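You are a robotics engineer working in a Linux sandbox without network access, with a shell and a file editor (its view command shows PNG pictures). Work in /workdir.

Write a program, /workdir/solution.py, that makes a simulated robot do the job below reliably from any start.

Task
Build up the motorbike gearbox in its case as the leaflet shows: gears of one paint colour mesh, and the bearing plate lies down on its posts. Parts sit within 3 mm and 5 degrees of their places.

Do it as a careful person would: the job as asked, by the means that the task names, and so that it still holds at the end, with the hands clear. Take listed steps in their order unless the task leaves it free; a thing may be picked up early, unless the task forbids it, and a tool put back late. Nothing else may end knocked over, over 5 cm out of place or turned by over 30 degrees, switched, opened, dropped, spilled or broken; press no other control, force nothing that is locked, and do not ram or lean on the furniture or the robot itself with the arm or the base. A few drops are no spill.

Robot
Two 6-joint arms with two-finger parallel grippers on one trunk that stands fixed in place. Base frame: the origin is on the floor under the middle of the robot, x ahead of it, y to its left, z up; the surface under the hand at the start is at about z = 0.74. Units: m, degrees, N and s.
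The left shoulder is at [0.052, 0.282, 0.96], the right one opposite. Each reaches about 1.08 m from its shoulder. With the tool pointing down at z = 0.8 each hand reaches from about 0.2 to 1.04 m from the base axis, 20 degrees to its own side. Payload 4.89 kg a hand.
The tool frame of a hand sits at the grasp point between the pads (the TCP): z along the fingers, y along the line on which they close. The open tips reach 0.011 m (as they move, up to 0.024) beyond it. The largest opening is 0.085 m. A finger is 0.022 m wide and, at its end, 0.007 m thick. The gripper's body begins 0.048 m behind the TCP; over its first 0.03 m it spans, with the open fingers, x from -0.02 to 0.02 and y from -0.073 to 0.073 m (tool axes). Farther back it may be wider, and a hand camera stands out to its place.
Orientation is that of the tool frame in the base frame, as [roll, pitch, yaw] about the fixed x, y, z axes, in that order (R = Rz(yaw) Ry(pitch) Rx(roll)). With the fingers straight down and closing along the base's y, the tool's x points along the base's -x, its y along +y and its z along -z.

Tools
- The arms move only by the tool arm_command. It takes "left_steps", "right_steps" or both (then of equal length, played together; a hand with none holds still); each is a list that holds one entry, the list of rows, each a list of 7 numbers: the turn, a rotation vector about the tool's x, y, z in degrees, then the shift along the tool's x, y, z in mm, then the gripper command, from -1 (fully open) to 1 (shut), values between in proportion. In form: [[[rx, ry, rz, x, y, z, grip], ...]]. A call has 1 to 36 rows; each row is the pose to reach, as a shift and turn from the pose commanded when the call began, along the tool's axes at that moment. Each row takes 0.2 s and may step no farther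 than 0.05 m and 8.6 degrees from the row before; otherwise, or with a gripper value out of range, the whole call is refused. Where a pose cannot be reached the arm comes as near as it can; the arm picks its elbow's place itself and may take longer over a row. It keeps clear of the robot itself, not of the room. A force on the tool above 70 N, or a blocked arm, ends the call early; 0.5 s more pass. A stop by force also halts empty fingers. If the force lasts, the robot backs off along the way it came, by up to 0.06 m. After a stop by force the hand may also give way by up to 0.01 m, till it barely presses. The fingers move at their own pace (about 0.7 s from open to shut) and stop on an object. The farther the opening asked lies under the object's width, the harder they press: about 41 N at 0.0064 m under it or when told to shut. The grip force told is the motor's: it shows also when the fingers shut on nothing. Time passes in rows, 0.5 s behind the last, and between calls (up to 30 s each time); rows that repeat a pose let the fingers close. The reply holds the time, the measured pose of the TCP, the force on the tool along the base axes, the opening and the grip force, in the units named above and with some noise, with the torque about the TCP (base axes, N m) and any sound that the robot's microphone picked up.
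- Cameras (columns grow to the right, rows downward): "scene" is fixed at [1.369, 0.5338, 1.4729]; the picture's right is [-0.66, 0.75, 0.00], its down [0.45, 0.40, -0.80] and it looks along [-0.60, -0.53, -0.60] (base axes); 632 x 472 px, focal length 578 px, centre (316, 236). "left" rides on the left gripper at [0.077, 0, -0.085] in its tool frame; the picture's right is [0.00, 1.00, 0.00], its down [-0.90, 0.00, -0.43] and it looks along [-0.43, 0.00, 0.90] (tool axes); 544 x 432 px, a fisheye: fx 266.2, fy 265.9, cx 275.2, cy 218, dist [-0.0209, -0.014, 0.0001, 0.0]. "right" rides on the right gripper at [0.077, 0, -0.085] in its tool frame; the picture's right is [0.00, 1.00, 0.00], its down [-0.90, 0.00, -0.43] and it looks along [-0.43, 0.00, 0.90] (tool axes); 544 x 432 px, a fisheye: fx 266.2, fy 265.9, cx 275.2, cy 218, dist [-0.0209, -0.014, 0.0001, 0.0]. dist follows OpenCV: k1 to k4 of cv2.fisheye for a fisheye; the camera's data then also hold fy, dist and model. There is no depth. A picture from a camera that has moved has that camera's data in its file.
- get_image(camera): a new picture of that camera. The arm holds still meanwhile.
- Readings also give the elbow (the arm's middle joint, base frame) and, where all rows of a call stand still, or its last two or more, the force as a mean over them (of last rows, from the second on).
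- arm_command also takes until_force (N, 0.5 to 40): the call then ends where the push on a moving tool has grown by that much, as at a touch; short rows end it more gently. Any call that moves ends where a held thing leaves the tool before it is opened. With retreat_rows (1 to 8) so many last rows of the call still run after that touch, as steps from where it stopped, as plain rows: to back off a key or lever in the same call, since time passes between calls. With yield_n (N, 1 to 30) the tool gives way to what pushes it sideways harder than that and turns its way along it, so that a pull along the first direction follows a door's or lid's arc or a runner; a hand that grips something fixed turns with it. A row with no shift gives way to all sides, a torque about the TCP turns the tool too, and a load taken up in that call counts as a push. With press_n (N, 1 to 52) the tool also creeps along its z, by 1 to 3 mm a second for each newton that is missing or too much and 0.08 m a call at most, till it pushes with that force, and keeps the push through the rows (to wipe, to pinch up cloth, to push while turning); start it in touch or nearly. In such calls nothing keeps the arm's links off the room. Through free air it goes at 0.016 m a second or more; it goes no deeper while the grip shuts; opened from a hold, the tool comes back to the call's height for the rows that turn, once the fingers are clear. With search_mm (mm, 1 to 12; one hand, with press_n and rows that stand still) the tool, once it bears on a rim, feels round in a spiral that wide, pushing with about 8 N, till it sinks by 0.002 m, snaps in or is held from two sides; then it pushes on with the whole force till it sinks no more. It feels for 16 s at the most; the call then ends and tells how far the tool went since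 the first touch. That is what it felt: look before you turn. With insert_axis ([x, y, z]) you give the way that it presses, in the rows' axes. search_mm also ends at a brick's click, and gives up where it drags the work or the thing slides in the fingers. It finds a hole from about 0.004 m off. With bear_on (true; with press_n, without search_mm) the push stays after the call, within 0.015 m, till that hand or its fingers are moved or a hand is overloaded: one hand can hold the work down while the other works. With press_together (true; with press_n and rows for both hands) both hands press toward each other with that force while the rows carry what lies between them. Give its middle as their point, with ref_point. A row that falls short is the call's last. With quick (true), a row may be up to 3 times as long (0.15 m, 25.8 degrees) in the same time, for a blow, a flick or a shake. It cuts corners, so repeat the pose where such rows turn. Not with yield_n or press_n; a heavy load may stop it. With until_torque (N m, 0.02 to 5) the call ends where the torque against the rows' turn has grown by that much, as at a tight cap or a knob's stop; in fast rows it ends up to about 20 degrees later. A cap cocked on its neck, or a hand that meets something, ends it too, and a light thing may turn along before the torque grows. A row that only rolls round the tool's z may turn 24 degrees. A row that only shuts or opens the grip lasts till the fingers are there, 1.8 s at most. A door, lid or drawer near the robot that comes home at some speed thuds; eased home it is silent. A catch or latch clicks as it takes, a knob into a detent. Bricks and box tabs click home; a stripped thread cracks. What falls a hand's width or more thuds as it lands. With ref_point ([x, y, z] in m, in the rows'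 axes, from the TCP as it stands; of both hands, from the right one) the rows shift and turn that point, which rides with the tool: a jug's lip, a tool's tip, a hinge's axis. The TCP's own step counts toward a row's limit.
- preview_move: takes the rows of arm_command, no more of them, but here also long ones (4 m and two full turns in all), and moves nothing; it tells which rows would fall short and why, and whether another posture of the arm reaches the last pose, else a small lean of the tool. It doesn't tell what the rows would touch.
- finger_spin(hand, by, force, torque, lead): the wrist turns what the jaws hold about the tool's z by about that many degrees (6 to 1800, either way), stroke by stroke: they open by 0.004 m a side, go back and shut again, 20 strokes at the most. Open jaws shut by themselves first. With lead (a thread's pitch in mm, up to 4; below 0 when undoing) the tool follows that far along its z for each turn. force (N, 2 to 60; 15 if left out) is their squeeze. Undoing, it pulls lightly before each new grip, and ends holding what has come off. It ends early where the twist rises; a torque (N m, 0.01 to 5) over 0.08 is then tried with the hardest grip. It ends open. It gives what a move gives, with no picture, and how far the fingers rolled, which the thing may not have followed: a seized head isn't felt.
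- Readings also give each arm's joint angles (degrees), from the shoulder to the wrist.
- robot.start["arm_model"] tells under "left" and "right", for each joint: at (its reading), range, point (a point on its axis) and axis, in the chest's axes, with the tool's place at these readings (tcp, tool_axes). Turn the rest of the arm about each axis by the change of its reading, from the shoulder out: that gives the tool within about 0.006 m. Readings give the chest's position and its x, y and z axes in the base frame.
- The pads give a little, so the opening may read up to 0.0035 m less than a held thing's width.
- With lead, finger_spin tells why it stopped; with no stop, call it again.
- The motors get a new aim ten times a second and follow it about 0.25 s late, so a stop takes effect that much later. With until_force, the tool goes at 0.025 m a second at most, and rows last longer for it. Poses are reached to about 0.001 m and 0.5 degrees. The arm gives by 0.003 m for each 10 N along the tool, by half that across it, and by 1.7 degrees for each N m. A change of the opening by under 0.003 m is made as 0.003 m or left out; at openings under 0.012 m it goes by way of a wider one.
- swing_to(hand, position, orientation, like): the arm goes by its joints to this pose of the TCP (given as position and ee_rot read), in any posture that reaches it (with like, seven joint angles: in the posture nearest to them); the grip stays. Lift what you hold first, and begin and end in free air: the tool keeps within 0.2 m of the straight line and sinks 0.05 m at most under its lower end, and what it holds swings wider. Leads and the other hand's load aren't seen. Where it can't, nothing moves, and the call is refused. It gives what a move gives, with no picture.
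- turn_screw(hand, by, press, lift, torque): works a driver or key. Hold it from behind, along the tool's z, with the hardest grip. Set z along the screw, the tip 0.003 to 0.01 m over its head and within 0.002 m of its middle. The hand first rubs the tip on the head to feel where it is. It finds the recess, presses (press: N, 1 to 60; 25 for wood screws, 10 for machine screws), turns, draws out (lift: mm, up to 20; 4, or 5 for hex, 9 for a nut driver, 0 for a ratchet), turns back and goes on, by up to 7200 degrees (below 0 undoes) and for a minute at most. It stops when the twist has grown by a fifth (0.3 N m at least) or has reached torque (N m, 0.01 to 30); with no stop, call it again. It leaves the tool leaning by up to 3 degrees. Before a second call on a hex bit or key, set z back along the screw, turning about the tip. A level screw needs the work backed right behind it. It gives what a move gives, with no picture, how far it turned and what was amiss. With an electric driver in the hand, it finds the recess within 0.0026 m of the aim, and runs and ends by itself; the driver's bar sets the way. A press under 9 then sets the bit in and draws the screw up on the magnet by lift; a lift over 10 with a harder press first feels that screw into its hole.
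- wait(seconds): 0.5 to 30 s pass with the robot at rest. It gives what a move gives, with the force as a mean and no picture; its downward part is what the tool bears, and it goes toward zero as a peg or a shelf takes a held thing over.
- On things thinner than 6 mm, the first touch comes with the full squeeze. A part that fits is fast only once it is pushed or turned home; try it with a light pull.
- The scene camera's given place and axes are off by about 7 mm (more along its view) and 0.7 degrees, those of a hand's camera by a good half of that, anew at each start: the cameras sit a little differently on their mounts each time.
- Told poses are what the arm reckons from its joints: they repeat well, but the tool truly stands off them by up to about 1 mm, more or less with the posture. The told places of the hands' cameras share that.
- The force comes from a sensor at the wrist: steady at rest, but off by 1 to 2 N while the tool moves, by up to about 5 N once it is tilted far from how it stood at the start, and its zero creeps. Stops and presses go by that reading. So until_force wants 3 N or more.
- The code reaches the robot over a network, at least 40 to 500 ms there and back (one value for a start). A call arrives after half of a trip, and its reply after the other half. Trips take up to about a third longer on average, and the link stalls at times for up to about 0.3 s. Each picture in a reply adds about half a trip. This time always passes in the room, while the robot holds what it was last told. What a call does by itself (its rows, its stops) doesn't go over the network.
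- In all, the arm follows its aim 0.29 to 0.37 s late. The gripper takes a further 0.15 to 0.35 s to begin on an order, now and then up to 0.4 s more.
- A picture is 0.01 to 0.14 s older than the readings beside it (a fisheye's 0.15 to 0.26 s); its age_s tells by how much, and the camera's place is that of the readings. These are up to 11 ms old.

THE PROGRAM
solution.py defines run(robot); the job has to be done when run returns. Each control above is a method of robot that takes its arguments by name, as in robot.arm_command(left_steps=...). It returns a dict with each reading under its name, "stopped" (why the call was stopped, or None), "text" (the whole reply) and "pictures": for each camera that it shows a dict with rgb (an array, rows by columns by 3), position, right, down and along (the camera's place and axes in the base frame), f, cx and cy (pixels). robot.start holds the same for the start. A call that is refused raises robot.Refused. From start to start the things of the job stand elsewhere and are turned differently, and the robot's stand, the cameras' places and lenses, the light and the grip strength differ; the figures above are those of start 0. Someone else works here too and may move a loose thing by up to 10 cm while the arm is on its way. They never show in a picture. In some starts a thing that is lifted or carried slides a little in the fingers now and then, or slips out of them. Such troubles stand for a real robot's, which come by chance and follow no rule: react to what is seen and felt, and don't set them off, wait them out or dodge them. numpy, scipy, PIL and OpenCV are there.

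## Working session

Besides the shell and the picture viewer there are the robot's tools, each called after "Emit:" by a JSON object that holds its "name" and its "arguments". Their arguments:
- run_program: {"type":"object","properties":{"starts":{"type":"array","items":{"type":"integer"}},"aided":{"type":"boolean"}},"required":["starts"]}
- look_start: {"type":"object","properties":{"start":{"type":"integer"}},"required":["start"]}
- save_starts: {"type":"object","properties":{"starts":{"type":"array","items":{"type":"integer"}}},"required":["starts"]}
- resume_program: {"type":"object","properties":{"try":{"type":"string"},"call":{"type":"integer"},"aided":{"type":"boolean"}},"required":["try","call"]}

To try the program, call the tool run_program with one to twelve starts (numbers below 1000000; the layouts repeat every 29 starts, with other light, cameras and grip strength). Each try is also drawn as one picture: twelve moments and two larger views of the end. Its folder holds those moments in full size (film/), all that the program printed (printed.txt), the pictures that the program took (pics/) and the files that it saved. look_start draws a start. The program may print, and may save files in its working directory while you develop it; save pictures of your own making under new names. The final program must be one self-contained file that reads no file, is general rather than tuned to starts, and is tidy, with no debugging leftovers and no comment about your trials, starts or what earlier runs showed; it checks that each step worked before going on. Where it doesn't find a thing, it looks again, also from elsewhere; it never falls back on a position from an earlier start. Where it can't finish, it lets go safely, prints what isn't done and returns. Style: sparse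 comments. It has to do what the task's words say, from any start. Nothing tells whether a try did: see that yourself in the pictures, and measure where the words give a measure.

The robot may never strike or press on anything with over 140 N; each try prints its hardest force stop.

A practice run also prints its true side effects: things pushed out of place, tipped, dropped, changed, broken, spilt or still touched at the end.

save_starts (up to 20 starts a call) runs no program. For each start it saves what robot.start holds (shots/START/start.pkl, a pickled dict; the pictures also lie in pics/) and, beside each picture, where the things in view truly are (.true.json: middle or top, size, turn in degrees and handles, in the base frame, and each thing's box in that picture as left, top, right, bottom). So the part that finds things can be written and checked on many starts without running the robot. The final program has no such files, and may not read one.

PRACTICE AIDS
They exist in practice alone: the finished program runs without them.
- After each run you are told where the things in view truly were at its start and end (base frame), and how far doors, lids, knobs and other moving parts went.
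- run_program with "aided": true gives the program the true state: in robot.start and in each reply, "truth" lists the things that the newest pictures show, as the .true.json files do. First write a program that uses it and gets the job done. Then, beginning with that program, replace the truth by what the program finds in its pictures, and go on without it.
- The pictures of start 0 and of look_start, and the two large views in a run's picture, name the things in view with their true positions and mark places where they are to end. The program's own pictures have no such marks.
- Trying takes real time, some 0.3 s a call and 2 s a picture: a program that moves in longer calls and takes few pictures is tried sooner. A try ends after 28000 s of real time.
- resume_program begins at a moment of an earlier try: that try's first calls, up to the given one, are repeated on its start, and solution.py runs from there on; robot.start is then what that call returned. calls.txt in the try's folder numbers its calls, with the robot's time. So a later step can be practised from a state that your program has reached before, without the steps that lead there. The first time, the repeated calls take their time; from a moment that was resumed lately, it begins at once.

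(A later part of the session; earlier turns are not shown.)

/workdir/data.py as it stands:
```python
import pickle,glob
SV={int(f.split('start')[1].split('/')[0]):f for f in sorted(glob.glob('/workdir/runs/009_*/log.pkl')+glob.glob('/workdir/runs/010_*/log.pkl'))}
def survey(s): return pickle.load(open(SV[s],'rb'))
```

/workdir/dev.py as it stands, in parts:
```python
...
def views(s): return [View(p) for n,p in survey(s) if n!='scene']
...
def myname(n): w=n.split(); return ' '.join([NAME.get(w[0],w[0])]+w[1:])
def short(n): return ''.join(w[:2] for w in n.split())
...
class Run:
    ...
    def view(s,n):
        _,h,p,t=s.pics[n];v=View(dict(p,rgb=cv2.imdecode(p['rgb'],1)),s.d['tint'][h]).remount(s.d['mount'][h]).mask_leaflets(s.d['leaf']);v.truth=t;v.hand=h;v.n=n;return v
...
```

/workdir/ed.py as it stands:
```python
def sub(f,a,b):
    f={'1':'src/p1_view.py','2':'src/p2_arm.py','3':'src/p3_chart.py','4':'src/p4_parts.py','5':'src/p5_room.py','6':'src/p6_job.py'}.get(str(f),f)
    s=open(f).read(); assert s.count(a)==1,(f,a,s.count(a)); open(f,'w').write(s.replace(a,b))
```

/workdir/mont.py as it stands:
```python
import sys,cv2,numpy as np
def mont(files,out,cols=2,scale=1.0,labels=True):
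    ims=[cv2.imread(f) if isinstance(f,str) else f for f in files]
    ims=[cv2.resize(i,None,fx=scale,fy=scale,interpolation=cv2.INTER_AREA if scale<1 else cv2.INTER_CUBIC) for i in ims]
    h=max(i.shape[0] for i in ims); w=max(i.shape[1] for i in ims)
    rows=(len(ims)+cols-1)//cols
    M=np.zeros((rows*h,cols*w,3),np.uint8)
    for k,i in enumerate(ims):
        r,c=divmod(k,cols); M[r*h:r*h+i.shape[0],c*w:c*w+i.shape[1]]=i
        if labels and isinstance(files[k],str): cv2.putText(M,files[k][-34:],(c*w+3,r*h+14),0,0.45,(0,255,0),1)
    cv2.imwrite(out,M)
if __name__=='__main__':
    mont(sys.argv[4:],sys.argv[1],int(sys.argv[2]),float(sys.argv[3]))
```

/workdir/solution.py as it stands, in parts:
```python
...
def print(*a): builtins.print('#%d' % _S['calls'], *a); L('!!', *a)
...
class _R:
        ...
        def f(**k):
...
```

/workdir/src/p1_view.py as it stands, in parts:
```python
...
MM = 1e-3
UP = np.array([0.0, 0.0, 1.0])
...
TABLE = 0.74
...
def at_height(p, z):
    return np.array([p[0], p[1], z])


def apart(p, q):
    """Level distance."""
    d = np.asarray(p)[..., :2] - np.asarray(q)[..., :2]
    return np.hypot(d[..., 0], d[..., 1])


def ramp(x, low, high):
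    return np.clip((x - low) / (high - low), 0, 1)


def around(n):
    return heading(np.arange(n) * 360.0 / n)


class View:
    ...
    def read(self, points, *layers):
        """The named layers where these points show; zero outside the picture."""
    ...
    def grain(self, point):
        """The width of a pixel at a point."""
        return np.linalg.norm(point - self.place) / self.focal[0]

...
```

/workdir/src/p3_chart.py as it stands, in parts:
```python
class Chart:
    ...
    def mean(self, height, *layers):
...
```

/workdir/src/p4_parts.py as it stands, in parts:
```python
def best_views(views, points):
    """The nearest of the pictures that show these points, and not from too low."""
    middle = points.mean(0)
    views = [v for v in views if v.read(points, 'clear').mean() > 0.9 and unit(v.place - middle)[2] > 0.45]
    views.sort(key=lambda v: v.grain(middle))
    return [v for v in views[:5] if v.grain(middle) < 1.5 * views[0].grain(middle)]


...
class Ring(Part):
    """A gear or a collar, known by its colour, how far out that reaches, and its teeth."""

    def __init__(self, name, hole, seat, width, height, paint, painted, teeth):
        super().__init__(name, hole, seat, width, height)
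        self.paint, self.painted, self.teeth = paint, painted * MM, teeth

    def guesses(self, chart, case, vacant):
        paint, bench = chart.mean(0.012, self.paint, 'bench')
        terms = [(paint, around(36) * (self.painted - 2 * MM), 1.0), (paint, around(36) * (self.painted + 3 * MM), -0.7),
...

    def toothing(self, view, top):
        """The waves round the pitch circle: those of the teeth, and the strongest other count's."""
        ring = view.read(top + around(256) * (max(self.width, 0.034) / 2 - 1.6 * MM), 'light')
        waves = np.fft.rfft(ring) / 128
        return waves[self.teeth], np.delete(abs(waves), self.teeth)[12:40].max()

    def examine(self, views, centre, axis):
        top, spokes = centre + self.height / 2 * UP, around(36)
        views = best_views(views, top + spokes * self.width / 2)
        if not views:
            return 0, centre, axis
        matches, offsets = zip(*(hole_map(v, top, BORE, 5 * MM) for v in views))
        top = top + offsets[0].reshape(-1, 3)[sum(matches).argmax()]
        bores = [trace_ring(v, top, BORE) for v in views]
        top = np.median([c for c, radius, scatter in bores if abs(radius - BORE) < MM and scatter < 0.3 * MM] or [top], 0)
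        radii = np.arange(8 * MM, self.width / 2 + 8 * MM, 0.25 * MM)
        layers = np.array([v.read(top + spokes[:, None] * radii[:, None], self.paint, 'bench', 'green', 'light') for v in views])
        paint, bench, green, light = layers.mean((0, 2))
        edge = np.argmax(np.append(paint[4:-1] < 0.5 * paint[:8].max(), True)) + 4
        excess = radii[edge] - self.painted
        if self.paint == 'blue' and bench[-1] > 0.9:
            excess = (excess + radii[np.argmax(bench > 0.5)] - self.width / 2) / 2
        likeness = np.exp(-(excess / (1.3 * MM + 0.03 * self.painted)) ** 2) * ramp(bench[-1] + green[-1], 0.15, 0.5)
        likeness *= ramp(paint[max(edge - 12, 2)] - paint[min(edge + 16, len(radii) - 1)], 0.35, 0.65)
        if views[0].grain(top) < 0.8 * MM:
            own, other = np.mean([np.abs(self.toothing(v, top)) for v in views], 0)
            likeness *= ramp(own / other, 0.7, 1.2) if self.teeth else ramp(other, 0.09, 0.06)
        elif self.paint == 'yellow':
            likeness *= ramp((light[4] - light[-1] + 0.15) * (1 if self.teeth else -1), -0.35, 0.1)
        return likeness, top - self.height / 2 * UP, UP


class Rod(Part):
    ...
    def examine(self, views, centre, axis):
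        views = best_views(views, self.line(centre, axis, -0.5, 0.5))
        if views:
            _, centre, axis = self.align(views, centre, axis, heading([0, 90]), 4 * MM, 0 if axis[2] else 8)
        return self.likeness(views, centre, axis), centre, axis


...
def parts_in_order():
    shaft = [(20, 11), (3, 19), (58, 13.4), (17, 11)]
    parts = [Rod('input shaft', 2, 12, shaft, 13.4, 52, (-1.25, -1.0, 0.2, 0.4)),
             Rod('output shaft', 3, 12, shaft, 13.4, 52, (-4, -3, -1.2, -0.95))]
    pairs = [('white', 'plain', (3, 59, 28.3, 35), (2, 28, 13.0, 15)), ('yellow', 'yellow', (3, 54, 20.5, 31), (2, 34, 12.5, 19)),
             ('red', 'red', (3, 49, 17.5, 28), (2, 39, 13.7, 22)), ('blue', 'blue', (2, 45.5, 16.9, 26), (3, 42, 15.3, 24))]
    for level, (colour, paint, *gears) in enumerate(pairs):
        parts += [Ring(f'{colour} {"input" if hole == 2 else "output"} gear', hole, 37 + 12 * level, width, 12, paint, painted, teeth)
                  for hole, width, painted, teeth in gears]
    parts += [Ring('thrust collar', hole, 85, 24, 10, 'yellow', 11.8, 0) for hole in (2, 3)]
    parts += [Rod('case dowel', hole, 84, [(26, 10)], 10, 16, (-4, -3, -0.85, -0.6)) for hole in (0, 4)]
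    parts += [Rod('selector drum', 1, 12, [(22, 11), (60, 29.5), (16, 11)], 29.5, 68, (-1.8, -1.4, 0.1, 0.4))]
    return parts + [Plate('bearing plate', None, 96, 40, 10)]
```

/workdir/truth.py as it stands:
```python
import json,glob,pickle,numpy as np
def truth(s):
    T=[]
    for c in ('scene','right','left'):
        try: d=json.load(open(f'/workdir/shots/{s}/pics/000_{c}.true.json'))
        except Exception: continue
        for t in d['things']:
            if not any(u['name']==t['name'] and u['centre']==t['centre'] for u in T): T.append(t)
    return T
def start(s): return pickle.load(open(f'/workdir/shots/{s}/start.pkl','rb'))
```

```bash
cd /workdir && cat src/p5_room.py src/x_dbg.py dev.py
```

```text
def block(start, end, radius, top):
    """Something solid up to a height, within a radius of a level line."""
    return np.array([*start[:2], *end[:2], radius, top])


def from_line(points, start, end):
    run, offset = end - start, points - start
    share = np.clip((offset * run).sum(-1) / ((run * run).sum(-1) + 1e-12), 0, 1)
    return np.linalg.norm(offset - share[..., None] * run, axis=-1)


def covered(points, blocks, margin):
    inside = np.zeros(points.shape[:-1], bool)
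    for b in blocks:
        inside |= from_line(points[..., :2], b[:2], b[2:4]) < b[4] + margin
    return inside


class Clutter:
    """Whatever else stands about: the places, level by level, through which no picture shows the bench."""
    LEVELS = np.array([0.0, 0.015, 0.03, 0.06, 0.1, 0.15])

    def __init__(self, chart, case):
        self.chart, solid = chart, []
        for height in self.LEVELS[:-1]:
            clear, bench, green = chart.stack(height, 'bench', 'green')
            solid.append((clear.sum(0) > 2.5) & ((bench + green).max(0) < 0.5))
        self.solid = np.logical_and.accumulate(solid) & ~ndimage.binary_dilation(case.holds(chart.points), iterations=5)
        self.forget([])

    def forget(self, blocks):
        self.solid &= ~covered(self.chart.points, blocks, 0.01)
        self.solid[:, 0, 0] = True
        self.reach = np.array([ndimage.distance_transform_edt(~level) - 1 for level in self.solid]) * self.chart.step

    def distance(self, points):
        cells = np.int32(np.round((points[:, :2] - self.chart.points[0, 0, :2]) / self.chart.step))
        inside = np.clip(cells, 0, np.subtract(self.solid.shape[1:], 1))
        level = self.reach[:, inside[:, 0], inside[:, 1]] + apart(cells, inside) * self.chart.step
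        return np.hypot(np.maximum(level, 0), np.maximum(points[:, 2] - TABLE - self.LEVELS[1:, None], 0)).min(0)


class Room:
    """What stands on the bench, and the ways past it."""

    def __init__(self, leaflets, blocks, clutter):
        self.leaflets, self.blocks, self.clutter = leaflets, blocks, clutter

    def way_out(self, part, poses):
        """From poses that hold a part: up till it is free, then back along the fingers."""
        tops = [b[5] - part.centre[2] + part.height / 2 for b in self.blocks if covered(part.centre, [b], 0)]
        lifted = shifted(poses, (max(tops, default=0) + 8 * MM) * UP)
        return poses, lifted, backed(lifted, 0.03)

    def distance(self, centres, radii):
        """How far each ball is from all that stands about; far ones count as 0.04 m."""
        radii = np.broadcast_to(radii, centres.shape[:-1])
        free = np.full(radii.shape, 0.04)
        top, heel = LEAFLET_TOP[::2], LEAFLET_HEEL[::2]
        for stand in self.leaflets:
            q = turned(centres - at_height(stand, TABLE), -stand[2])
            near = (abs(q[..., 1]) < 0.32) & (abs(q[..., 0] + 0.1) < 0.21) & (q[..., 2] < 0.37)
            x, y, z = q[near].T
            side = np.minimum(from_line(np.c_[x, z], np.zeros(2), top), from_line(np.c_[x, z], heel, top))
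            side[(x < z / top[1] * top[0]) & (x > heel[0] + z / top[1] * (top[0] - heel[0]))] = 0
            gap = np.hypot(side, np.maximum(abs(y) - LEAFLET_HALF, 0)) - radii[near] - 5 * MM
            free[near] = np.minimum(free[near], gap)
        low = centres[..., 2] - radii < TABLE + 0.18
        points, reach, least = centres[low], radii[low], free[low]
        if self.clutter:
            least = np.minimum(least, self.clutter.distance(points) - reach)
        for b in self.blocks:
            span = apart(b[:2], b[2:4]) / 2 + b[4] + 0.04
            near = (points[:, 2] - reach < b[5] + 0.04) & (abs(points[:, 0] - (b[0] + b[2]) / 2) - reach < span)
            near &= abs(points[:, 1] - (b[1] + b[3]) / 2) - reach < span
            if near.any():
                level, above = from_line(points[near, :2], b[:2], b[2:4]) - b[4], points[near, 2] - b[5]
                gap = np.where((level > 0) & (above > 0), np.hypot(level, above), np.maximum(level, above))
                least[near] = np.minimum(least[near], gap - reach[near])
        free[low] = least
        return free

    def clearance(self, hand, poses, gap, load=(), slack=0):
        """The least room round arm, hand and load in each pose; negative also where it can't be reached."""
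        reached, arm, arm_radii = hand.shape(poses, slack)
        balls, poses = np.vstack([hand_balls(gap), *load]), poses[reached]
        centres = np.concatenate([poses[:, None, :3] + balls[:, :3] @ tool_axes(poses).swapaxes(1, 2), arm[reached]], 1)
        radii = np.r_[balls[:, 3], arm_radii]
        over_bench = centres[..., 2] - radii - TABLE
        over_bench[:, :24] = over_bench[:, len(balls) - len(load):len(balls)] = 1
        room = np.full(len(reached), -1.0)
        room[reached] = np.minimum(self.distance(centres, radii), over_bench).min(1)
        return room

    def route(self, hand, start, goal, gap, load=()):
        """Poses to pass on straight lines, the goal last; None if no way is found."""
        ends, random = np.array([start, goal]), np.random.default_rng(0)
        tight = self.clearance(hand, ends, gap, load, 1)
        drawn_in = make_pose(ends[:, :3] - 0.15 * unit(ends[:, :3] - hand.base) + 0.05 * UP, ends[:, 3])

        def length(a, b):
            return np.linalg.norm((a - b) * (1, 1, 1, 0.001, 0.002), axis=-1)

        def roomy(poses):
            needed = (np.maximum(tight, -0.01) - 1.5 * MM + 0.1 * length(poses[:, None], ends)).min(1)
            return self.clearance(hand, poses, gap, load, 1) > np.minimum(needed, margin)

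        for count, margin in ((40, 0.022), (150, 0.014), (300, 0.006)):
            nodes = start + np.clip(random.uniform(-0.6, 1.6, (count, 1)), 0, 1) * (goal - start)
            nodes += random.normal(size=(count, 5)) * (0.15, 0.15, 0, 20, 25) * random.random((count, 1)) ** 2
            nodes[:, 2] += random.random(count) * (TABLE + 0.42 - nodes[:, 2])
            nodes = np.vstack([shifted(ends, 0.04 * UP), shifted(ends, 0.1 * UP), backed(ends, 0.06), drawn_in, nodes])
            nodes = np.vstack([ends, nodes[roomy(nodes)]])
            queue, done = [(0.0, 0.0, [0])], set()
            for _ in range(12 * count):
                while queue and queue[0][2][-1] in done:
                    heapq.heappop(queue)
                if not queue:
                    break
                _, cost, path = heapq.heappop(queue)
                if len(path) > 1 and not roomy(between(*nodes[path[-2:]], 0.012, 5.0)).all():
                    continue
                if path[-1] == 1:
                    return list(nodes[path[1:]])
                done.add(path[-1])
                costs = cost + length(nodes, nodes[path[-1]]) + 0.05
                for k, guess in enumerate(costs + 1.3 * length(nodes, goal)):
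                    if k not in done:
                        heapq.heappush(queue, (guess, costs[k], path + [k]))
        return None


# ---- debug tail ----
import pickle, time as _t, builtins
np.set_printoptions(precision=1, suppress=True, linewidth=220, legacy='1.25')
_F = open('dbg.txt', 'w'); _S = dict(calls=0, t=0, truth=None, log=[], job=None, t0=_t.time())
def L(*a): builtins.print('%d %.0fs' % (_S['calls'], _S['t']), *a, file=_F, flush=True)
def print(*a): builtins.print('#%d' % _S['calls'], *a); L('!!', *a)
_N = {'first': 'white', 'second': 'yellow', 'third': 'red', 'fourth': 'blue'}
def _true(name, near):
    T = [t for t in _S['truth'] or [] if ' '.join(_N.get(w, w) for w in t['name'].split()) == name]
    if not T: return '-'
    t = min(T, key=lambda t: np.linalg.norm(t['centre'] - near)); return 'true%s tilt %s yaw %s' % ((t['centre'] - near) * 1e3, t['tilt'], t['yaw'])
def _p(p): return np.r_[p[:3] * 1e3, p[3:]]
class _R:
    def __init__(s, r): s.r, s.start, s.Refused = r, r.start, r.Refused
    def __getattr__(s, n):
        def f(**k):
            r = getattr(s.r, n)(**k); _S['calls'] += 1; _S['t'] = r.get('time_s', _S['t'])
            if n == 'get_image':
                _S['truth'] = r.get('truth'); p = dict(r['pictures'][k['camera']]); p['rgb'] = cv2.imencode('.png', p['rgb'])[1]
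                _S['log'].append((_S['calls'], k['camera'], p, r.get('truth')))
            elif 'press_n' in k or (r['stopped'] and 'as was asked' not in r['stopped']):
                h = 'left' if 'left_steps' in k else 'right'
                L('   ', {a: b for a, b in k.items() if 'steps' not in a}, np.array(r[h + '_position']) * 1e3, r[h + '_contact_force'], r[h + '_finger_gap'], (r['stopped'] or '')[:170], *[l[:200] for l in r['text'].split('\n') if l.startswith(('heard', 'search'))])
            return r
        return f
def _wrap(cls, name, after):
    f = cls.__dict__[name]
    def g(s, *a, **k):
        r = f(s, *a, **k); after(s, r, *a); return r
    setattr(cls, name, g)
for _c in (Part, Ring, Rod, Plate):
    if 'inspect' in _c.__dict__: _wrap(_c, 'inspect', lambda s, r, *a: L('inspect', s.name, '%.2f' % r[0], r[1] * 1e3, r[2].round(2).tolist(), _true(s.name, r[1])))
    if 'slide' in _c.__dict__: _wrap(_c, 'slide', lambda s, r, v, c, *a: L('  slide', np.asarray(r) * 1e3 if r is not None else r, _true(s.name, c)))
_wrap(Job, 'take', lambda s, r, h, p, w: L('  took', h.name, _p(w[0]), 'gap %.1f' % (h.gap * 1e3), 'hold', h.hold.centre * 1e3))
_wrap(Job, 'lower', lambda s, r, h, p, q: L('  lowered', _p(h.pose - q)))
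_wrap(Job, 'press_home', lambda s, r, *a: L('  felt %.1f' % (r * 1e3)))
_wrap(Job, 'set_down', lambda s, r, h, *a: L('  set down', _p(h.pose)))
_wrap(Job, 'take_stock', lambda s, r, *a: L('stock; missing:', [p.name for p in s.parts if p.centre is None], s.case.middle * 1e3, '%.1f' % s.case.angle))
_wrap(Job, '__init__', lambda s, r, *a: _S.update(job=s))
_run = run
def run(robot):
    try: _run(_R(robot))
    finally:
        j = _S['job']; L('end; real %.0f s, cpu %.0f' % (_t.time() - _S['t0'], _t.process_time()))
        pickle.dump(dict(pics=_S['log'], start=robot.start, mount={h.name: h.mount for h in j.hands}, tint={h.name: h.tint for h in j.hands},
                         cases={h.name: h.case and (h.case.middle, h.case.angle) for h in j.hands}, leaf=j.leaflets), open('log.pkl', 'wb'))
import glob,time,sys
for f in sorted(glob.glob('/workdir/src/p*.py')): exec(compile(open(f).read(),f,'exec'))
from data import *
from truth import *
from mont import mont
np.set_printoptions(precision=3,suppress=True,linewidth=200)
def views(s): return [View(p) for n,p in survey(s) if n!='scene']
def bgr(v): return np.ascontiguousarray(v.picture['rgb'][:,:,::-1])
def orthomap(V,low=(.2,-.95),high=(1.25,.95),step=.002,h=0):
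    ch=Chart(V,low,high,step);I=[]
    for v in V:
        v.r,v.g,v.b=np.moveaxis(v.picture['rgb'],-1,0)
    c,b,g,r,be=ch.stack(h,'b','g','r','bench')
    w=c*(be+.02)**3; I=np.stack([(x*w).sum(0)/((w*c).sum(0)+1e-12) for x in(b,g,r)],-1).clip(0,255).astype(np.uint8)
    return I,lambda p:np.int32(np.round((np.asarray(p)[...,:2]-low)/step)[...,::-1])
def handviews(s):
    L=survey(s); return {h:[View(p) for n,p in L if n==h] for h in HANDS}
def scene(s):
    M,c,B=pickle.load(open('/workdir/sv.pkl','rb'))[s];H=handviews(s)
    return [v.remount(M[h]) for h in HANDS for v in H[h]],Case(*c),B
class Fake:
    def __init__(s): s.start=start(0)
def hands():
    r=Fake();R=dict(r.start);return [Hand(r,n,R) for n in HANDS]
NAME={'first':'white','second':'yellow','third':'red','fourth':'blue'}
def myname(n): w=n.split(); return ' '.join([NAME.get(w[0],w[0])]+w[1:])
def short(n): return ''.join(w[:2] for w in n.split())
def crop(v,p,size,n=200,marks=()):
    u=v.pixel(p);k=size*266/np.linalg.norm(v.place-p)/n
    I=cv2.warpAffine(bgr(v),np.array([[k,0,u[0]-n/2*k],[0,k,u[1]-n/2*k]]),(n,n),flags=cv2.INTER_CUBIC|cv2.WARP_INVERSE_MAP);I=np.uint8(255*(I/255.)**.75)
    for m in marks:
        q=np.round((v.pixel(m)-u)/k+n/2).astype(int)
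        if q.min()>=0 and q.max()<n: I[q[1],q[0]]=(0,255,0)
    return I
CAL={int(f.split('start')[1].split('/')[0]):f for f in sorted(glob.glob('/workdir/runs/016_*/log.pkl')+glob.glob('/workdir/cal/*start*/log.pkl'))}
def job(s):
    d=pickle.load(open(CAL[s],'rb'));j=Job(Fake());j.case=Case(*d['case']);j.leaflets=d['leaf'];j.fixed=j.case.blocks()
    V=[]
    for h in j.hands:
        h.case=j.case;h.mount=d['mount'][h.name];P=[p for n,p in d['views'] if n==h.name];W=[View(p) for p in P[:6]];h.tint=np.median([v.tint for v in W],0)
        V+=[v.remount(h.mount) for v in W+[View(p,h.tint) for p in P[6:]]]
    return j,V
class Run:
    def __init__(s,name):
        s.d=d=pickle.load(open(glob.glob('/workdir/runs/'+name+'/log.pkl')[0],'rb'));s.pics={p[0]:p for p in d['pics']};s.case=Case(*d['cases']['right'])
    def view(s,n):
        _,h,p,t=s.pics[n];v=View(dict(p,rgb=cv2.imdecode(p['rgb'],1)),s.d['tint'][h]).remount(s.d['mount'][h]).mask_leaflets(s.d['leaf']);v.truth=t;v.hand=h;v.n=n;return v
    def before(s,n,k=1): return [s.view(m) for m in [m for m in s.pics if m<=n][-k:]]
```

```bash
cd /workdir && cat src/p6_job.py
```

```text
class Job:
    """Looks over the bench, then fits the parts one by one."""

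    def __init__(self, robot):
        readings = dict(robot.start)
        self.robot, self.hands = robot, [Hand(robot, name, readings) for name in HANDS]
        self.hand, self.parts = self.hands[0], parts_in_order()
        self.case, self.clutter, self.rack_block, self.leaflets, self.fixed = None, None, None, [], []

    def room(self, without=None):
        loose = [part.block() for part in self.parts if part.centre is not None and part is not without]
        return Room(self.leaflets, self.fixed + self.rack() + loose, self.clutter)

    def go(self, hand, goal):
        """Brings a hand to a pose, the other one out of the way first."""
        if hand is not self.hand:
            self.go(self.hand, self.hand.rest)
            self.hand = hand
        route = self.room().route(hand, hand.pose, goal, hand.gap, hand.hold.balls if hand.hold else ())
        if route is None:
            raise Trouble(f'the {hand.name} arm finds no free way')
        hand.move(*route)

    def viewpoint(self, hand, point, distance, yaw, part):
        """(cost, pose) of the free pose that looks at a point most nearly from this distance and side."""
        turn, lean, farther = patch(np.arange(-180, 180, 15), np.arange(-50, 21, 10), (0, 0.03, 0.08)).T
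        poses = hand.unwound(backed(make_pose(point, yaw + turn, lean), distance + farther))
        sight = np.linspace(point, poses[:, :3] + tool_axes(poses) @ CAMERA, 20)[2:]
        hidden = self.room(part).distance(sight, 0).min(0) < 6 * MM
        cost = abs(turn) / 60 + abs(lean) / 25 + farther / 0.035 + 2 * hidden * (part is not None)
        cost[self.room().clearance(hand, poses, OPEN) < 0.015] = np.inf
        return cost.min(), poses[cost.argmin()]

    def look_at(self, hand, point, distance, yaws, part=None):
        views = []
        for yaw in yaws:
            cost, pose = self.viewpoint(hand, point, distance, yaw, part)
            if np.isfinite(cost):
                self.go(hand, pose)
                if hand.grip > -1:
                    hand.set_gap(OPEN)
                views.append(hand.look().mask_leaflets(self.leaflets if self.clutter else []))
        return views

    def survey(self):
        """Finds the case and the leaflets from high up; gives each hand's pictures."""
        views = {hand: [View(self.robot.start['pictures'][hand.name])] for hand in self.hands}
        for hand in self.hands:
            hand.move(shifted(hand.pose, 0.06 * UP), hand.rest)
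        for turn in (0, 40):
            for hand in self.hands:
                for x, y, yaw, lean in SURVEY:
                    hand.move(make_pose((x, y * hand.side, TABLE + 0.345), (yaw + turn * (not lean)) * hand.side, lean))
                    views[hand].append(hand.look())
                hand.move(hand.rest)
                hand.tint = np.median([view.tint for view in views[hand]], 0)
            self.case = find_case(sum(views.values(), []))
            if self.case:
                self.leaflets = find_leaflets(sum(views.values(), []), self.case.middle)
                return views
        raise Trouble('the case was not found')

    def measure_case(self, views):
        """Each hand measures the case for itself, and with it how its camera sits."""
        self.fixed = [block(self.case.middle, self.case.middle, 1.0, SHAFT_TOP)]
        for hand in self.hands:
            for distance in (0.1, 0.13):
                yaws = hand.swing(self.case.middle) + np.array([-135, -70, 0, 70, 135])
                views[hand] += self.look_at(hand, self.case.middle + 0.06 * UP, distance, yaws)
                hand.mount, hand.case, holes_seen = calibrate(views[hand], self.case, np.zeros(6))
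                if holes_seen >= 18:
                    break
            else:
                raise Trouble(f'the {hand.name} camera could not measure the case')
            self.case = hand.case
        self.fixed = self.case.blocks()

    def sightings(self, part, chart):
        """Where a chart shows the part, apart from the case, the rack and the other parts."""
        taken = [other.block() for other in self.parts if other.centre is not None and other is not part]
        taken += self.rack() * ('shaft' not in part.name)
        vacant = ~covered(chart.points, taken, 4 * MM) & ~self.case.holds(chart.points)
        return [found[1:] for found in part.sightings(chart, self.case, vacant) if not covered(found[1], taken, 4 * MM)]

    def rack(self):
        """The rack runs on from the input shaft past the output shaft."""
        first, second = (part.centre for part in self.parts[:2])
        if self.rack_block is None and first is not None and second is not None and apart(first, second) < 0.06:
            way = heading(bearing(second - first))
            return [block(first - 0.005 * way, first + 0.205 * way, 0.022, TABLE + 0.022)]
        return self.rack_block or []

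    def take_stock(self, views):
        self.leaflets = find_leaflets(views, self.case.middle)
        views = [view.mask_leaflets(self.leaflets) for view in views]
        chart = Chart(views, self.case.middle - 0.46, self.case.middle + 0.46, 2 * MM)
        for k in (15, *range(2, 12), 1, 14, 0, 12, 13):
            part = self.parts[k]
            found = self.sightings(part, chart)
            if k == 0 and self.parts[1].centre is not None:
                part.last_seen = self.parts[1].centre
                found = [f for f in found if apart(f[0], part.last_seen) < 0.06]
            if found:
                part.centre, part.axis = found[0]
                part.hints = [centre for centre, _ in found[1:5]]
        self.clutter = Clutter(Chart(views, (0.25, -0.85), (1.2, 0.85), 4 * MM), self.case)
        self.clutter.forget(self.room().blocks)

    def can_seat(self, hand, hold):
        """The handiest free pose in which a held part sits in its place, if there is one."""
        part = hold.part
        poses = hand.unwound(part.seatings(hold, hand.case))
        poses[:, 2] = np.maximum(poses[:, 2], SHAFT_TOP - PALM if isinstance(part, Ring) else 0)
        room, way = self.room(part), np.linspace(0, SHAFT_TOP + 0.015 - part.seat, 4)
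        free = np.min([room.clearance(hand, shifted(poses, rise * UP), part.width + 0.01) for rise in way], 0)
        free = np.minimum(free, MM if abs(hold.upright_lean) < 2 else 6 * MM)
        return poses[free.argmax()] if (free > 0).any() else None

    def choose_grasp(self, part, hands, groups=None):
        """(hand, poses from the grasp outward, whether it can be fitted as it is then held), or None."""
        room, options = self.room(part), []
        for rank, poses in enumerate(list(part.grasps())[:groups]):
            for hand in hands:
                way = np.array(room.way_out(part, hand.unwound(poses)))
                free = np.min([room.clearance(hand, stage, part.width + SPREAD) for stage in way], 0)
                merit = np.minimum(free, 0.012) - abs(way[0, :, 3] - hand.pose[3]) * 1e-5 + 2 * MM * (hand is self.hand)
                for k in np.argsort(-merit)[:2]:
                    if free[k] > 0.5 * MM:
                        direct = self.can_seat(hand, Hold(part, way[0, k], 0)) is not None
                        options.append(((free[k] > 3 * MM, direct, -rank, merit[k]), (hand, way[:, k], direct)))
            if any(all(score[:2]) for score, _ in options):
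                break
        return max(options, key=lambda option: option[0])[1] if options else None

    def nearest_hand(self, point):
        return min(self.hands, key=lambda hand: apart(point, hand.base) - 0.1 * (hand is self.hand))

    def leads(self, part):
        """Where the part may be: where it was, then whatever looks like it, ever farther from there."""
        if part.centre is not None:
            part.last_seen = part.centre
            yield part.centre, part.axis
        start = at_height(self.case.middle if part.last_seen is None else part.last_seen, TABLE)
        spots = self.case.middle + patch(np.arange(-2, 3) * 0.17, np.arange(-3, 4) * 0.17)
        hints = [at_height(hint, TABLE) for hint in part.hints if not covered(hint, self.room(part).blocks, 0)]
        for spot in [start] + hints + sorted(spots, key=lambda s: apart(s, start)):
            hand = self.nearest_hand(spot)
            views = self.look_at(hand, spot, 0.17, hand.swing(spot) + np.array([-120, 0, 120]))
            if views:
                yield from self.sightings(part, Chart(views, spot - 0.2, spot + 0.2, 1.5 * MM))[:3]

    def find(self, part):
        """Measures the part from close by, with the hand that is to take it."""
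        doubted = list(part.misleads)
        for centre, axis in self.leads(part):
            if sum(apart(centre, place) < 0.01 for place in doubted) >= 2:
                continue
            part.centre, part.axis = centre, axis
            grasp = self.choose_grasp(part, self.hands)
            hand = grasp[0] if grasp else self.nearest_hand(centre)
            yaw = grasp[1][0, 3] if grasp else hand.swing(centre)
            yaws = [yaw - np.copysign(80, yaw - hand.swing(centre))] * isinstance(part, Rod) + [yaw]
            views = self.look_at(hand, centre, 0.1 if part.long else 0.07, yaws, part)
            likeness, part.centre, part.axis = part.inspect(views, self.case)
            if likeness > 0.42:
                part.hints = []
                self.clutter.forget([part.block()] + self.rack())
                return hand
            doubted.append(centre)
            part.centre = None
        raise Trouble(f'the {part.name} was not found')

    def take(self, hand, part, way):
        grasp, lifted, clear = way
        self.go(hand, clear)
        hand.set_gap(part.width + SPREAD)
        if hand.probe(lifted, grasp) and np.linalg.norm(hand.position - grasp[:3]) > 2.5 * MM:
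            hand.move(backed(hand.pose, 0.02))
            raise Trouble(f'the fingers met something on their way to the {part.name}')
        pose = hand.pose
        hand.set_gap(0)
        if not -2.5 * MM < hand.gap - part.width < 1.2 * MM:
            part.misleads.append(part.centre)
            hand.release(max(hand.gap, part.width))
            hand.move(lifted, clear)
            raise Trouble(f'the fingers did not close on the {part.name}')
        hand.hold, part.centre = Hold(part, pose, hand.gap), None
        hand.move(*(shifted(stage, pose[:3] - grasp[:3]) for stage in way[1:]), step=0.015)

    def set_down(self, hand):
        """Stands the held part on a free spot, or lays it there, so that it can be taken better."""
        hold, room = hand.hold, self.room()
        part, spots = hold.part, self.case.middle + patch(np.arange(-0.24, 0.25, 0.03), np.arange(-0.36, 0.37, 0.03))
        spots = spots[(room.distance(spots + 5 * MM * UP, part.width / 2) > 0.03) & ~self.case.holds(spots)]
        spots = sorted(spots, key=lambda s: apart(s, hand.position) + apart(s, self.case.middle) + apart(s, hand.base))
        for lean, groups in ((hold.upright_lean, 1), (hold.pose[4], 4))[::-1 if part.long else 1]:
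            rest = part.height / 2 if lean == hold.upright_lean else part.width / 2
            for spot in spots[:40]:
                poses = hand.unwound(hold.poses(spot + rest * UP, np.arange(0, 360, 15), lean))
                free = np.min([room.clearance(hand, stage, part.width + SPREAD, hold.balls)
                               for stage in (poses, shifted(poses, 0.03 * UP), backed(poses, 0.04))], 0)
                for pose in sorted(poses[free > 6 * MM], key=lambda p: abs(p[3] - hand.pose[3]))[:12:3]:
                    part.centre, part.axis = hold.placed(pose)
                    again = self.choose_grasp(part, self.hands, groups)
                    part.centre = None
                    if again and (again[2] or part.lying and not part.long):
                        self.go(hand, shifted(pose, 0.03 * UP))
                        hand.probe(shifted(pose, -4 * MM * UP), force=3.5)
                        if hand.position[2] - pose[2] < 9 * MM:
                            part.centre, part.axis = hold.placed(pose)
                            hand.release(part.width + 6 * MM)
                            return hand.move(backed(hand.pose, 0.04), step=0.015)
                        break
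        raise Trouble(f'there is no free spot for the {part.name}')

    def lower(self, hand, part, seated):
        """Feels the held part into its hole or onto its shaft, and a gear into mesh."""
        def rise():
            return hand.position[2] - seated[2]

        mouth = part.mouth - hand.hold.placed(seated)[0][2] + part.height / 2
        slide = part.slide(hand.look(), *hand.hold.placed(hand.pose)) @ heading(seated[3])
        for along, across in TRIES:
            aim = shifted(seated, turned(np.array([along * MM - slide, across * MM, 0]), seated[3]))
            if not hand.probe(shifted(aim, (mouth + 8 * MM) * UP)):
                hand.settle(shifted(aim, (mouth + 8 * MM) * UP))
                hand.probe(shifted(aim, -MM * UP), force=6)
            if part.tight:
                hand.press(40, 10, search_mm=4)
                return
            if rise() < mouth - 4 * MM:
                break
            hand.move(shifted(hand.pose, 8 * MM * UP))
        else:
            raise Trouble(f'the {part.name} does not go in')
        for turn in (1, -1, 2, -2, 3, -3, 0.5, -0.5, 1.5, -1.5, 2.5, -2.5) if part.teeth else ():
            if rise() > 7 * MM:
                hand.move(shifted(hand.pose, 2 * MM * UP), make_pose(aim[:3] + (rise() + 2 * MM) * UP, aim[3] + turn * 60 / part.teeth))
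                hand.probe(make_pose(aim[:3] - MM * UP, hand.pose[3]), force=6)

    def press_home(self, part):
        """Bears on the fitted part with the finger tips; tells how far it stands above its place."""
        heights = []
        for hole, gap in part.touches():
            top, options = part.seat + part.height, []
            for hand in self.hands:
                poses = hand.unwound(make_pose(at_height(hand.case.holes[hole], OVER), hand.case.angle + np.array([0, 180])))
                cost = abs(poses[:, 3] - hand.pose[3]) + 400 * (hand is not self.hand)
                options += zip(cost + 1000 * (self.room().clearance(hand, poses, gap, (), 1) < 0), (hand, hand), poses)
            _, hand, above = min(options, key=lambda option: option[0])
            self.go(hand, above)
            hand.set_gap(gap)
            hand.settle(above, 0.6 * MM)
            hand.probe(make_pose(at_height(above, top + TIPS - 5 * MM), above[3]))
            height = hand.position[2] - TIPS - top
            if height > (-3 * MM if part.tight else 1.5 * MM):
                height = hand.press(part.push, 12)[2] - TIPS - top
            hand.move(above, step=0.02)
            heights.append(height)
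        return max(heights, key=abs)

    def seat(self, hand, part, seated):
        above = shifted(seated, (SHAFT_TOP + 0.015 - part.seat) * UP)
        self.go(hand, above)
        try:
            self.lower(hand, part, seated)
        except Slipped as trouble:
            print(f'{trouble} over its place')
        hand.release(part.width)
        hand.move(shifted(hand.pose, (OVER - hand.position[2]) * UP), step=0.02)
        height = self.press_home(part)
        part.last_seen, part.fitted = part.place_in(hand.case), abs(height) < 2.2 * MM
        if height > -2.2 * MM:
            part.centre, part.axis = part.last_seen + height * UP, part.axis_in(hand.case)
        if not part.fitted:
            raise Trouble(f'the {part.name} is not home: the fingers felt {height / MM:+.0f} mm')

    def attempt(self, part):
        stuck = part.centre is not None and apart(part.centre, part.place_in(self.hand.case)) < MM
        hand = self.hand if stuck else self.find(part)
        grasp = self.choose_grasp(part, [hand])
        if grasp is None:
            raise Trouble(f'the {part.name} cannot be taken where it is')
        self.take(hand, part, grasp[1])
        seated = self.can_seat(hand, hand.hold)
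        if seated is not None:
            self.seat(hand, part, seated)

    def fit(self, part):
        for _ in range(12):
            try:
                if self.hand.hold:
                    self.set_down(self.hand)
                self.attempt(part)
            except Trouble as trouble:
                print(f'{trouble}; trying again')
            if part.fitted:
                return
        raise Trouble(f'the {part.name} could not be fitted')

    def build(self):
        views = self.survey()
        self.measure_case(views)
        self.take_stock(sum(views.values(), []))
        for k in (14, 1, 0):
            self.find(self.parts[k])
        self.rack_block = self.rack()
        for part in self.parts:
            self.fit(part)

    def finish(self):
        self.go(self.hand, self.hand.rest)


def run(robot):
    job = Job(robot)
    try:
        job.build()
    except Trouble as trouble:
        print(f'Stopped: {trouble}. Not fitted:', ', '.join(part.name for part in job.parts if not part.fitted))
    job.finish()
```

```bash
cd /workdir && head -50 runs/017_start0/dbg.txt; cat kin.py; cat t6.py; ls runs | tail -8; ls runs/017_start0; cat truth.py
```

```text
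48 118s stock; missing: [] [690.1 -69.1 740. ] 85.8
54 154s inspect selector drum 0.60 [920.9 173.1 789. ] [0.0, 0.0, 1.0] true[ 0.1  0.9 -0. ] tilt 0 yaw -124.0
58 163s inspect output shaft 0.66 [664.2 125.1 795. ] [0.0, 0.0, 1.0] true[-0.2 -0.1 -0. ] tilt 0 yaw 82.0
62 173s inspect input shaft 0.44 [609.9 132.9 795. ] [0.0, 0.0, 1.0] true[ 0.1  0.1 -0. ] tilt 0 yaw 82.0
66 182s inspect input shaft 0.44 [610.3 132.9 795. ] [0.0, 0.0, 1.0] true[-0.3  0.1 -0. ] tilt 0 yaw 82.0
71 195s   took left [610.3 132.9 822.2   0.    0. ] gap 13.5 hold [ 0.4 -0.  27. ]
73 199s   slide [0. 0. 0.] true[ 0.4 -0.7 -2.6] tilt 0 yaw 166.0
79 213s   lowered [-0.4  0.3  2.9  0.2  0.1]
89 231s   felt -0.4
94 242s inspect output shaft 0.64 [664.4 125.7 795. ] [0.0, 0.0, 1.0] true[-0.4 -0.7 -0. ] tilt 0 yaw 82.0
99 255s   took left [664.4 125.7 822.2  90.    0. ] gap 13.5 hold [-0.4  0.  26.9]
101 258s   slide [0. 0. 0.] true[ 0.1 -0.1 -0.3] tilt 0 yaw 78.0
107 272s   lowered [-0.1 -0.3  0.   0.1  0.1]
114 285s   felt -0.5
117 295s inspect white output gear 0.00 [ 925.6 -138.9  746. ] [0.0, 0.0, 1.0] true[-0.6 -0.1 -0. ] tilt 0 yaw 167.0
125 316s inspect white output gear 0.00 [ 924.7 -138.9  746. ] [0.0, 0.0, 1.0] true[ 0.3 -0.1 -0. ] tilt 0 yaw 167.0
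413 1224s !! the white output gear was not found; trying again
423 1252s inspect white output gear 0.00 [ 924.7 -138.5  746. ] [0.0, 0.0, 1.0] true[ 0.3 -0.5 -0. ] tilt 0 yaw 167.0
432 1278s inspect white output gear 0.00 [ 924.7 -138.6  746. ] [0.0, 0.0, 1.0] true[ 0.3 -0.4 -0. ] tilt 0 yaw 167.0
711 2163s !! the white output gear was not found; trying again
721 2192s inspect white output gear 0.00 [ 924.5 -138.6  746. ] [0.0, 0.0, 1.0] true[ 0.5 -0.4 -0. ] tilt 0 yaw 167.0
730 2218s inspect white output gear 0.00 [ 925.  -138.6  746. ] [0.0, 0.0, 1.0] true[ 0.  -0.4 -0. ] tilt 0 yaw 167.0
1009 3102s !! the white output gear was not found; trying again
1019 3130s inspect white output gear 0.00 [ 925.  -138.8  746. ] [0.0, 0.0, 1.0] true[-0.  -0.2 -0. ] tilt 0 yaw 167.0
1028 3157s inspect white output gear 0.00 [ 925.  -138.7  746. ] [0.0, 0.0, 1.0] true[ 0.  -0.3 -0. ] tilt 0 yaw 167.0
1307 4041s !! the white output gear was not found; trying again
1317 4069s inspect white output gear 0.00 [ 924.7 -138.7  746. ] [0.0, 0.0, 1.0] true[ 0.3 -0.3 -0. ] tilt 0 yaw 167.0
1326 4096s inspect white output gear 0.00 [ 924.9 -138.7  746. ] [0.0, 0.0, 1.0] true[ 0.1 -0.3 -0. ] tilt 0 yaw 167.0
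1605 4982s !! the white output gear was not found; trying again
1615 5010s inspect white output gear 0.00 [ 924.9 -138.9  746. ] [0.0, 0.0, 1.0] true[ 0.1 -0.1 -0. ] tilt 0 yaw 167.0
1624 5037s inspect white output gear 0.00 [ 924.6 -138.5  746. ] [0.0, 0.0, 1.0] true[ 0.4 -0.5 -0. ] tilt 0 yaw 167.0
1903 5926s !! the white output gear was not found; trying again
1913 5953s inspect white output gear 0.00 [ 924.9 -138.7  746. ] [0.0, 0.0, 1.0] true[ 0.1 -0.3 -0. ] tilt 0 yaw 167.0
1922 5980s inspect white output gear 0.00 [ 924.8 -138.6  746. ] [0.0, 0.0, 1.0] true[ 0.2 -0.4 -0. ] tilt 0 yaw 167.0
2201 6864s !! the white output gear was not found; trying again
2211 6893s inspect white output gear 0.00 [ 924.7 -138.5  746. ] [0.0, 0.0, 1.0] true[ 0.3 -0.5 -0. ] tilt 0 yaw 167.0
2220 6919s inspect white output gear 0.00 [ 924.9 -138.9  746. ] [0.0, 0.0, 1.0] true[ 0.1 -0.1 -0. ] tilt 0 yaw 167.0
2499 7804s !! the white output gear was not found; trying again
2509 7834s inspect white output gear 0.00 [ 924.9 -138.7  746. ] [0.0, 0.0, 1.0] true[ 0.1 -0.3 -0. ] tilt 0 yaw 167.0
2518 7860s inspect white output gear 0.00 [ 924.9 -138.9  746. ] [0.0, 0.0, 1.0] true[ 0.1 -0.1 -0. ] tilt 0 yaw 167.0
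2798 8745s !! the white output gear was not found; trying again
2808 8773s inspect white output gear 0.00 [ 924.7 -138.6  746. ] [0.0, 0.0, 1.0] true[ 0.3 -0.4 -0. ] tilt 0 yaw 167.0
2817 8799s inspect white output gear 0.00 [ 924.6 -139.   746. ] [0.0, 0.0, 1.0] true[ 0.4 -0.  -0. ] tilt 0 yaw 167.0
3096 9680s !! the white output gear was not found; trying again
3106 9708s inspect white output gear 0.00 [ 924.7 -138.7  746. ] [0.0, 0.0, 1.0] true[ 0.3 -0.3 -0. ] tilt 0 yaw 167.0
3115 9734s inspect white output gear 0.00 [ 924.7 -138.7  746. ] [0.0, 0.0, 1.0] true[ 0.3 -0.3 -0. ] tilt 0 yaw 167.0
3394 10616s !! the white output gear was not found; trying again
3404 10644s inspect white output gear 0.00 [ 924.9 -138.8  746. ] [0.0, 0.0, 1.0] true[ 0.1 -0.2 -0. ] tilt 0 yaw 167.0
3413 10671s inspect white output gear 0.00 [ 924.7 -138.7  746. ] [0.0, 0.0, 1.0] true[ 0.3 -0.3 -0. ] tilt 0 yaw 167.0
3691 11547s !! the white output gear was not found; trying again
"""kinematic dry run: perception replaced by truth, contacts faked"""
from dev import *
class R:
    Refused=KeyError
    def __init__(s,n): s.start=start(0); s.r={k:v for k,v in s.start.items() if k!='pictures'}; s.n=0
    def arm_command(s,**k):
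        s.n+=1;h=[h for h in HANDS if h+'_steps' in k][0];row=np.array(k[h+'_steps'][0]);Q=Rotation.from_euler('xyz',s.r[h+'_ee_rot'],degrees=True)
        d=np.diff(np.vstack([np.zeros(7),row]),axis=0);W=Rotation.from_rotvec(np.vstack([np.zeros(3),row[:,:3]]),degrees=True)
        assert len(row)<=36 and np.linalg.norm(d[:,3:6],axis=1).max()<50 and np.degrees((W[:-1].inv()*W[1:]).magnitude()).max()<8.6
        s.r[h+'_position']=s.r[h+'_position']+Q.apply(row[-1,3:6])*1e-3;s.r[h+'_ee_rot']=(Q*Rotation.from_rotvec(row[-1,:3],degrees=True)).as_euler('xyz',degrees=True)
        s.r[h+'_finger_gap']=max(.0425*(1-row[-1,6]),s.w);return dict(s.r,stopped=None)
for c in (Part,Rod): c.inspect=lambda s,v,c:(1,s.centre,s.axis)
for c in (Ring,Plate,Rod): c.slide=Part.slide
class FV:
    def mask_leaflets(s,*a): return s
Hand.look=lambda s:FV()
ph=Job.press_home;Job.press_home=lambda s,p:ph(s,p)*0
tk=Job.take
def take(s,h,p,w):
    s.robot.w=p.width;tk(s,h,p,w);O.append('%s:%s%s'%(short(p.name),h.name[0],'%+d'%w[0,4] if w[0,4] else ''))
Job.take=take
rt=Room.route
def route(s,h,a,b,g,l=()):
    r=rt(s,h,a,b,g,l)
    if r is None: print('no route',h.name,a,b,g,len(l),(s.clearance(h,np.linspace(a,b,12),g,l)*1e3).round())
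    return r
Room.route=route
Job.sightings=lambda *a:[]
for n in map(int,sys.argv[1:]) if len(sys.argv)>1 else sorted(CAL):
    d=pickle.load(open(CAL[n],'rb'));r=R(n);r.w=0;j=Job(r);j.case=Case(*d['case']);j.fixed=j.case.blocks();T=truth(n%29);O=[];t0=time.time()
    j.clutter=Clutter.__new__(Clutter);j.leaflets,j.clutter.solid=pickle.load(open('v/stock%d.pkl'%n,'rb'));j.clutter.chart=Chart([],(0.25,-0.85),(1.2,0.85),4*MM)
    for p in j.parts:
        t=[t for t in T if myname(t['name'])==p.name][0];T.remove(t);p.centre=np.array(t['centre'])
        if 'plate' in p.name: p.axis=heading(t['yaw'])
        elif t['tilt']>45: p.axis=heading(t['yaw']+90)
    j.rack_block=j.rack();j.clutter.forget(j.room().blocks)
    for h in j.hands: h.case=j.case;h.move(h.rest)
    for p in j.parts:
        try: j.fit(p)
        except Trouble as e: print(e);j.hand.hold=None
    j.finish();print(n,r.n,'%.0fs'%(time.time()-t0),*[o for k,o in enumerate(O) if O[k-2:k]!=[o,o]])
from dev import *
I=[]
for s in map(int,sys.argv[1:]) if len(sys.argv)>1 else sorted(CAL):
    j,V=job(s);t0=time.time();B=j.leaflets;j.take_stock(V);T=truth(s%29);o=[]
    for p in j.parts:
        e=99 if p.centre is None else min(np.linalg.norm(p.centre-t['centre']) for t in T if myname(t['name'])==p.name)
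        if e>.0028: o.append('%s %s'%(short(p.name),'none' if e==99 else '%.1f %s%s'%(e*1e3,p.centre,'_'*int(p.lying))))
    print(s,'%.0fs'%(time.time()-t0),len(B),len(j.leaflets),' | '.join(o))
    M,px=orthomap(V,(.25,-.85),(1.2,.85),.004);h=j.clutter.solid.sum(0);M[h>0]=np.array([(0,0,0),(255,0,0),(255,255,0),(0,255,0),(0,255,255),(0,0,255)])[h[h>0]];I.append(M)
    pickle.dump((j.leaflets,j.clutter.solid),open('v/stock%d.pkl'%s,'wb'))
I+=[I[0]*0]*(-len(I)%3)
cv2.imwrite('v/a.png',np.vstack([np.hstack(I[k:k+3]) for k in range(0,len(I),3)]))
016_start18
016_start21
016_start28
016_start4
016_start5
017_start0
017_start1
017_start4
calls.txt
dbg.txt
film
film.png
log.pkl
printed.txt
solution.py
import json,glob,pickle,numpy as np
def truth(s):
    T=[]
    for c in ('scene','right','left'):
        try: d=json.load(open(f'/workdir/shots/{s}/pics/000_{c}.true.json'))
        except Exception: continue
        for t in d['things']:
            if not any(u['name']==t['name'] and u['centre']==t['centre'] for u in T): T.append(t)
    return T
def start(s): return pickle.load(open(f'/workdir/shots/{s}/start.pkl','rb'))
```

```bash
cd /workdir
python3 - <<'E'
from ed import sub
sub(4,'''    def toothing(self, view, top):
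        """The waves round the pitch circle: those of the teeth, and the strongest other count's."""
        ring = view.read(top + around(256) * (max(self.width, 0.034) / 2 - 1.6 * MM), 'light')
        waves = np.fft.rfft(ring) / 128
        return waves[self.teeth], np.delete(abs(waves), self.teeth)[12:40].max()

''','')
sub(4,'''        if views[0].grain(top) < 0.8 * MM:
            own, other = np.mean([np.abs(self.toothing(v, top)) for v in views], 0)
            likeness *= ramp(own / other, 0.7, 1.2) if self.teeth else ramp(other, 0.09, 0.06)
        elif self.paint == 'yellow':''','''        if self.paint == 'yellow':''')
sub(4,"(3, 59, 28.3, 35), (2, 28, 13.0, 15)), ('yellow', 'yellow', (3, 54, 20.5, 31), (2, 34, 12.5, 19))","(3, 59, 28.3, 33), (2, 28, 13.0, 15)), ('yellow', 'yellow', (3, 54, 20.5, 30), (2, 34, 12.5, 18))")
sub(4,"(3, 49, 17.5, 28), (2, 39, 13.7, 22)), ('blue', 'blue', (2, 45.5, 16.9, 26), (3, 42, 15.3, 24))","(3, 49, 17.5, 27), (2, 39, 13.7, 21)), ('blue', 'blue', (2, 45.5, 16.9, 25), (3, 42, 15.3, 23))")
sub(4,"known by its colour, how far out that reaches, and its teeth.","known by its bore, its colour and how far out that reaches.")
sub('src/x_dbg.py',"        def f(**k):\n","        def f(**k):\n            if _S['calls'] > _CAP: raise SystemExit('call cap')\n")
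sub('src/x_dbg.py',"_F = open(","_CAP = 900\n_F = open(")
E
cat > t7.py <<'E'
from dev import *
import collections
P=parts_in_order()[2:11]
for name in sys.argv[1:]:
    r=Run(name);ns=sorted(r.pics);ns=[n for n in ns if 50<n<430];D=collections.defaultdict(list);seen=collections.Counter()
    for n in ns:
        T=[t for t in r.pics[n][3] if 'gear' in t['name'].split() or 'collar' in t['name']];pos=np.array(r.pics[n][2]['position'])
        T=[t for t in T if np.linalg.norm(pos-t['centre'])<.31 and seen[t['name']]<8]
        if not T: continue
        v=r.view(n)
        for t in T:
            c=np.array(t['centre'])
            if not best_views([v],c+around(12)*.035): continue
            seen[t['name']]+=1
            for p in P:
                l,q,_=p.examine([v],at_height(c+(.002,-.001,0),TABLE+p.height/2),UP)
                if p.name==myname(t['name']): D[p.name].append('%d/%.0f'%(l*100,apart(q,c)*1e3))
                elif l>.2: D[p.name].append('[%s %d]'%(short(myname(t['name'])),l*100))
    for p in P: print(name,short(p.name),*sorted(D[p.name]))
E
python3 t7.py 017_start0 017_start1 017_start4
```

```text
017_start0 whouge 0/2 0/2 89/1 95/0 98/0 98/0 98/1 99/0
017_start0 whinge 70/1 70/1 82/1 82/1 91/1 91/1 91/1 97/1
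017_start0 yeouge 76/1 85/0 93/0 98/0 98/0 98/0 98/0 98/0
017_start0 yeinge 100/1 100/1 100/1 70/1 70/1 91/1 97/1 [thco 81] [thco 97]
017_start0 reouge 100/0 100/0 100/1 84/1 92/0 92/1 92/1 98/1
017_start0 reinge 68/0 80/0 80/0 90/0 93/1 96/0 98/0 99/1
017_start0 blinge 90/0 91/1 97/1 98/0 99/0 99/0 99/0 99/1 [blouge 36] [blouge 36] [blouge 41] [blouge 41] [blouge 41] [blouge 41] [blouge 41] [blouge 46]
017_start0 blouge 99/0 99/0 99/1 99/1 99/1 99/1 99/1 99/1 [blinge 20] [blinge 28] [blinge 38] [blinge 38] [blinge 43] [blinge 43] [blinge 49] [blinge 67]
017_start0 thco 20/0 20/1 34/1 71/1 83/1 83/1 92/1 92/2 98/0
017_start1 whouge 93/1 93/1 95/0 98/0 98/1 99/1 99/1 99/1
017_start1 whinge 100/1 91/0 91/0 97/0 97/0 97/0 97/0 97/1
017_start1 yeouge 100/0 100/1 43/1 75/1 93/0 98/0 98/1
017_start1 yeinge 70/0 81/0 81/0 81/1 91/1 91/1 97/0 [thco 100] [thco 46] [thco 46] [thco 97] [thco 97]
017_start1 reouge 100/0 62/0 62/0 84/0 84/0 84/0 92/0 98/0
017_start1 reinge 56/1 68/1 80/0 80/1 90/0 93/0 98/1
017_start1 blinge 33/1 96/0 96/1 96/1 96/1 98/0 98/0 99/1 [blouge 36] [blouge 36] [blouge 41] [blouge 41] [blouge 41] [blouge 41] [blouge 46] [blouge 52]
017_start1 blouge 98/1 99/0 99/0 99/0 99/1 99/1 99/1 99/1 [blinge 43] [blinge 49] [blinge 49] [blinge 55] [blinge 55] [blinge 55] [blinge 55] [blinge 97]
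017_start1 thco 22/1 26/1 76/1 83/0 9/0 92/1 92/1 98/1
017_start4 whouge 0/2 82/2 89/1 93/1 95/1 99/1 99/1 99/1
017_start4 whinge 100/1 100/1 34/1 82/0 82/1 91/1 91/1 97/1
017_start4 yeouge 54/1 76/1 85/0 85/0 93/1 98/0 98/1 98/1
017_start4 yeinge 100/1 100/1 44/1 57/1 70/1 81/1 91/1 97/1 [thco 100] [thco 100] [thco 29] [thco 46] [thco 97] [thco 97]
017_start4 reouge 100/1 74/0 74/1 74/1 74/1 84/0 92/1 92/1 [reinge 21]
017_start4 reinge 44/1 56/0 68/1 68/1 80/1 93/1 96/2 99/1
017_start4 blinge 93/1 96/1 96/1 96/1 98/1 98/1 98/1 99/1 [blouge 31] [blouge 36] [blouge 36] [blouge 36] [blouge 36] [blouge 46] [blouge 46] [blouge 52]
017_start4 blouge 97/1 98/1 99/1 99/1 99/1 99/1 99/1 99/1 [blinge 43] [blinge 49] [blinge 49] [blinge 49] [blinge 55] [blinge 55] [blinge 55] [blinge 61]
017_start4 thco 20/0 20/0 25/1 26/0 83/1 83/1 92/1 98/1
```

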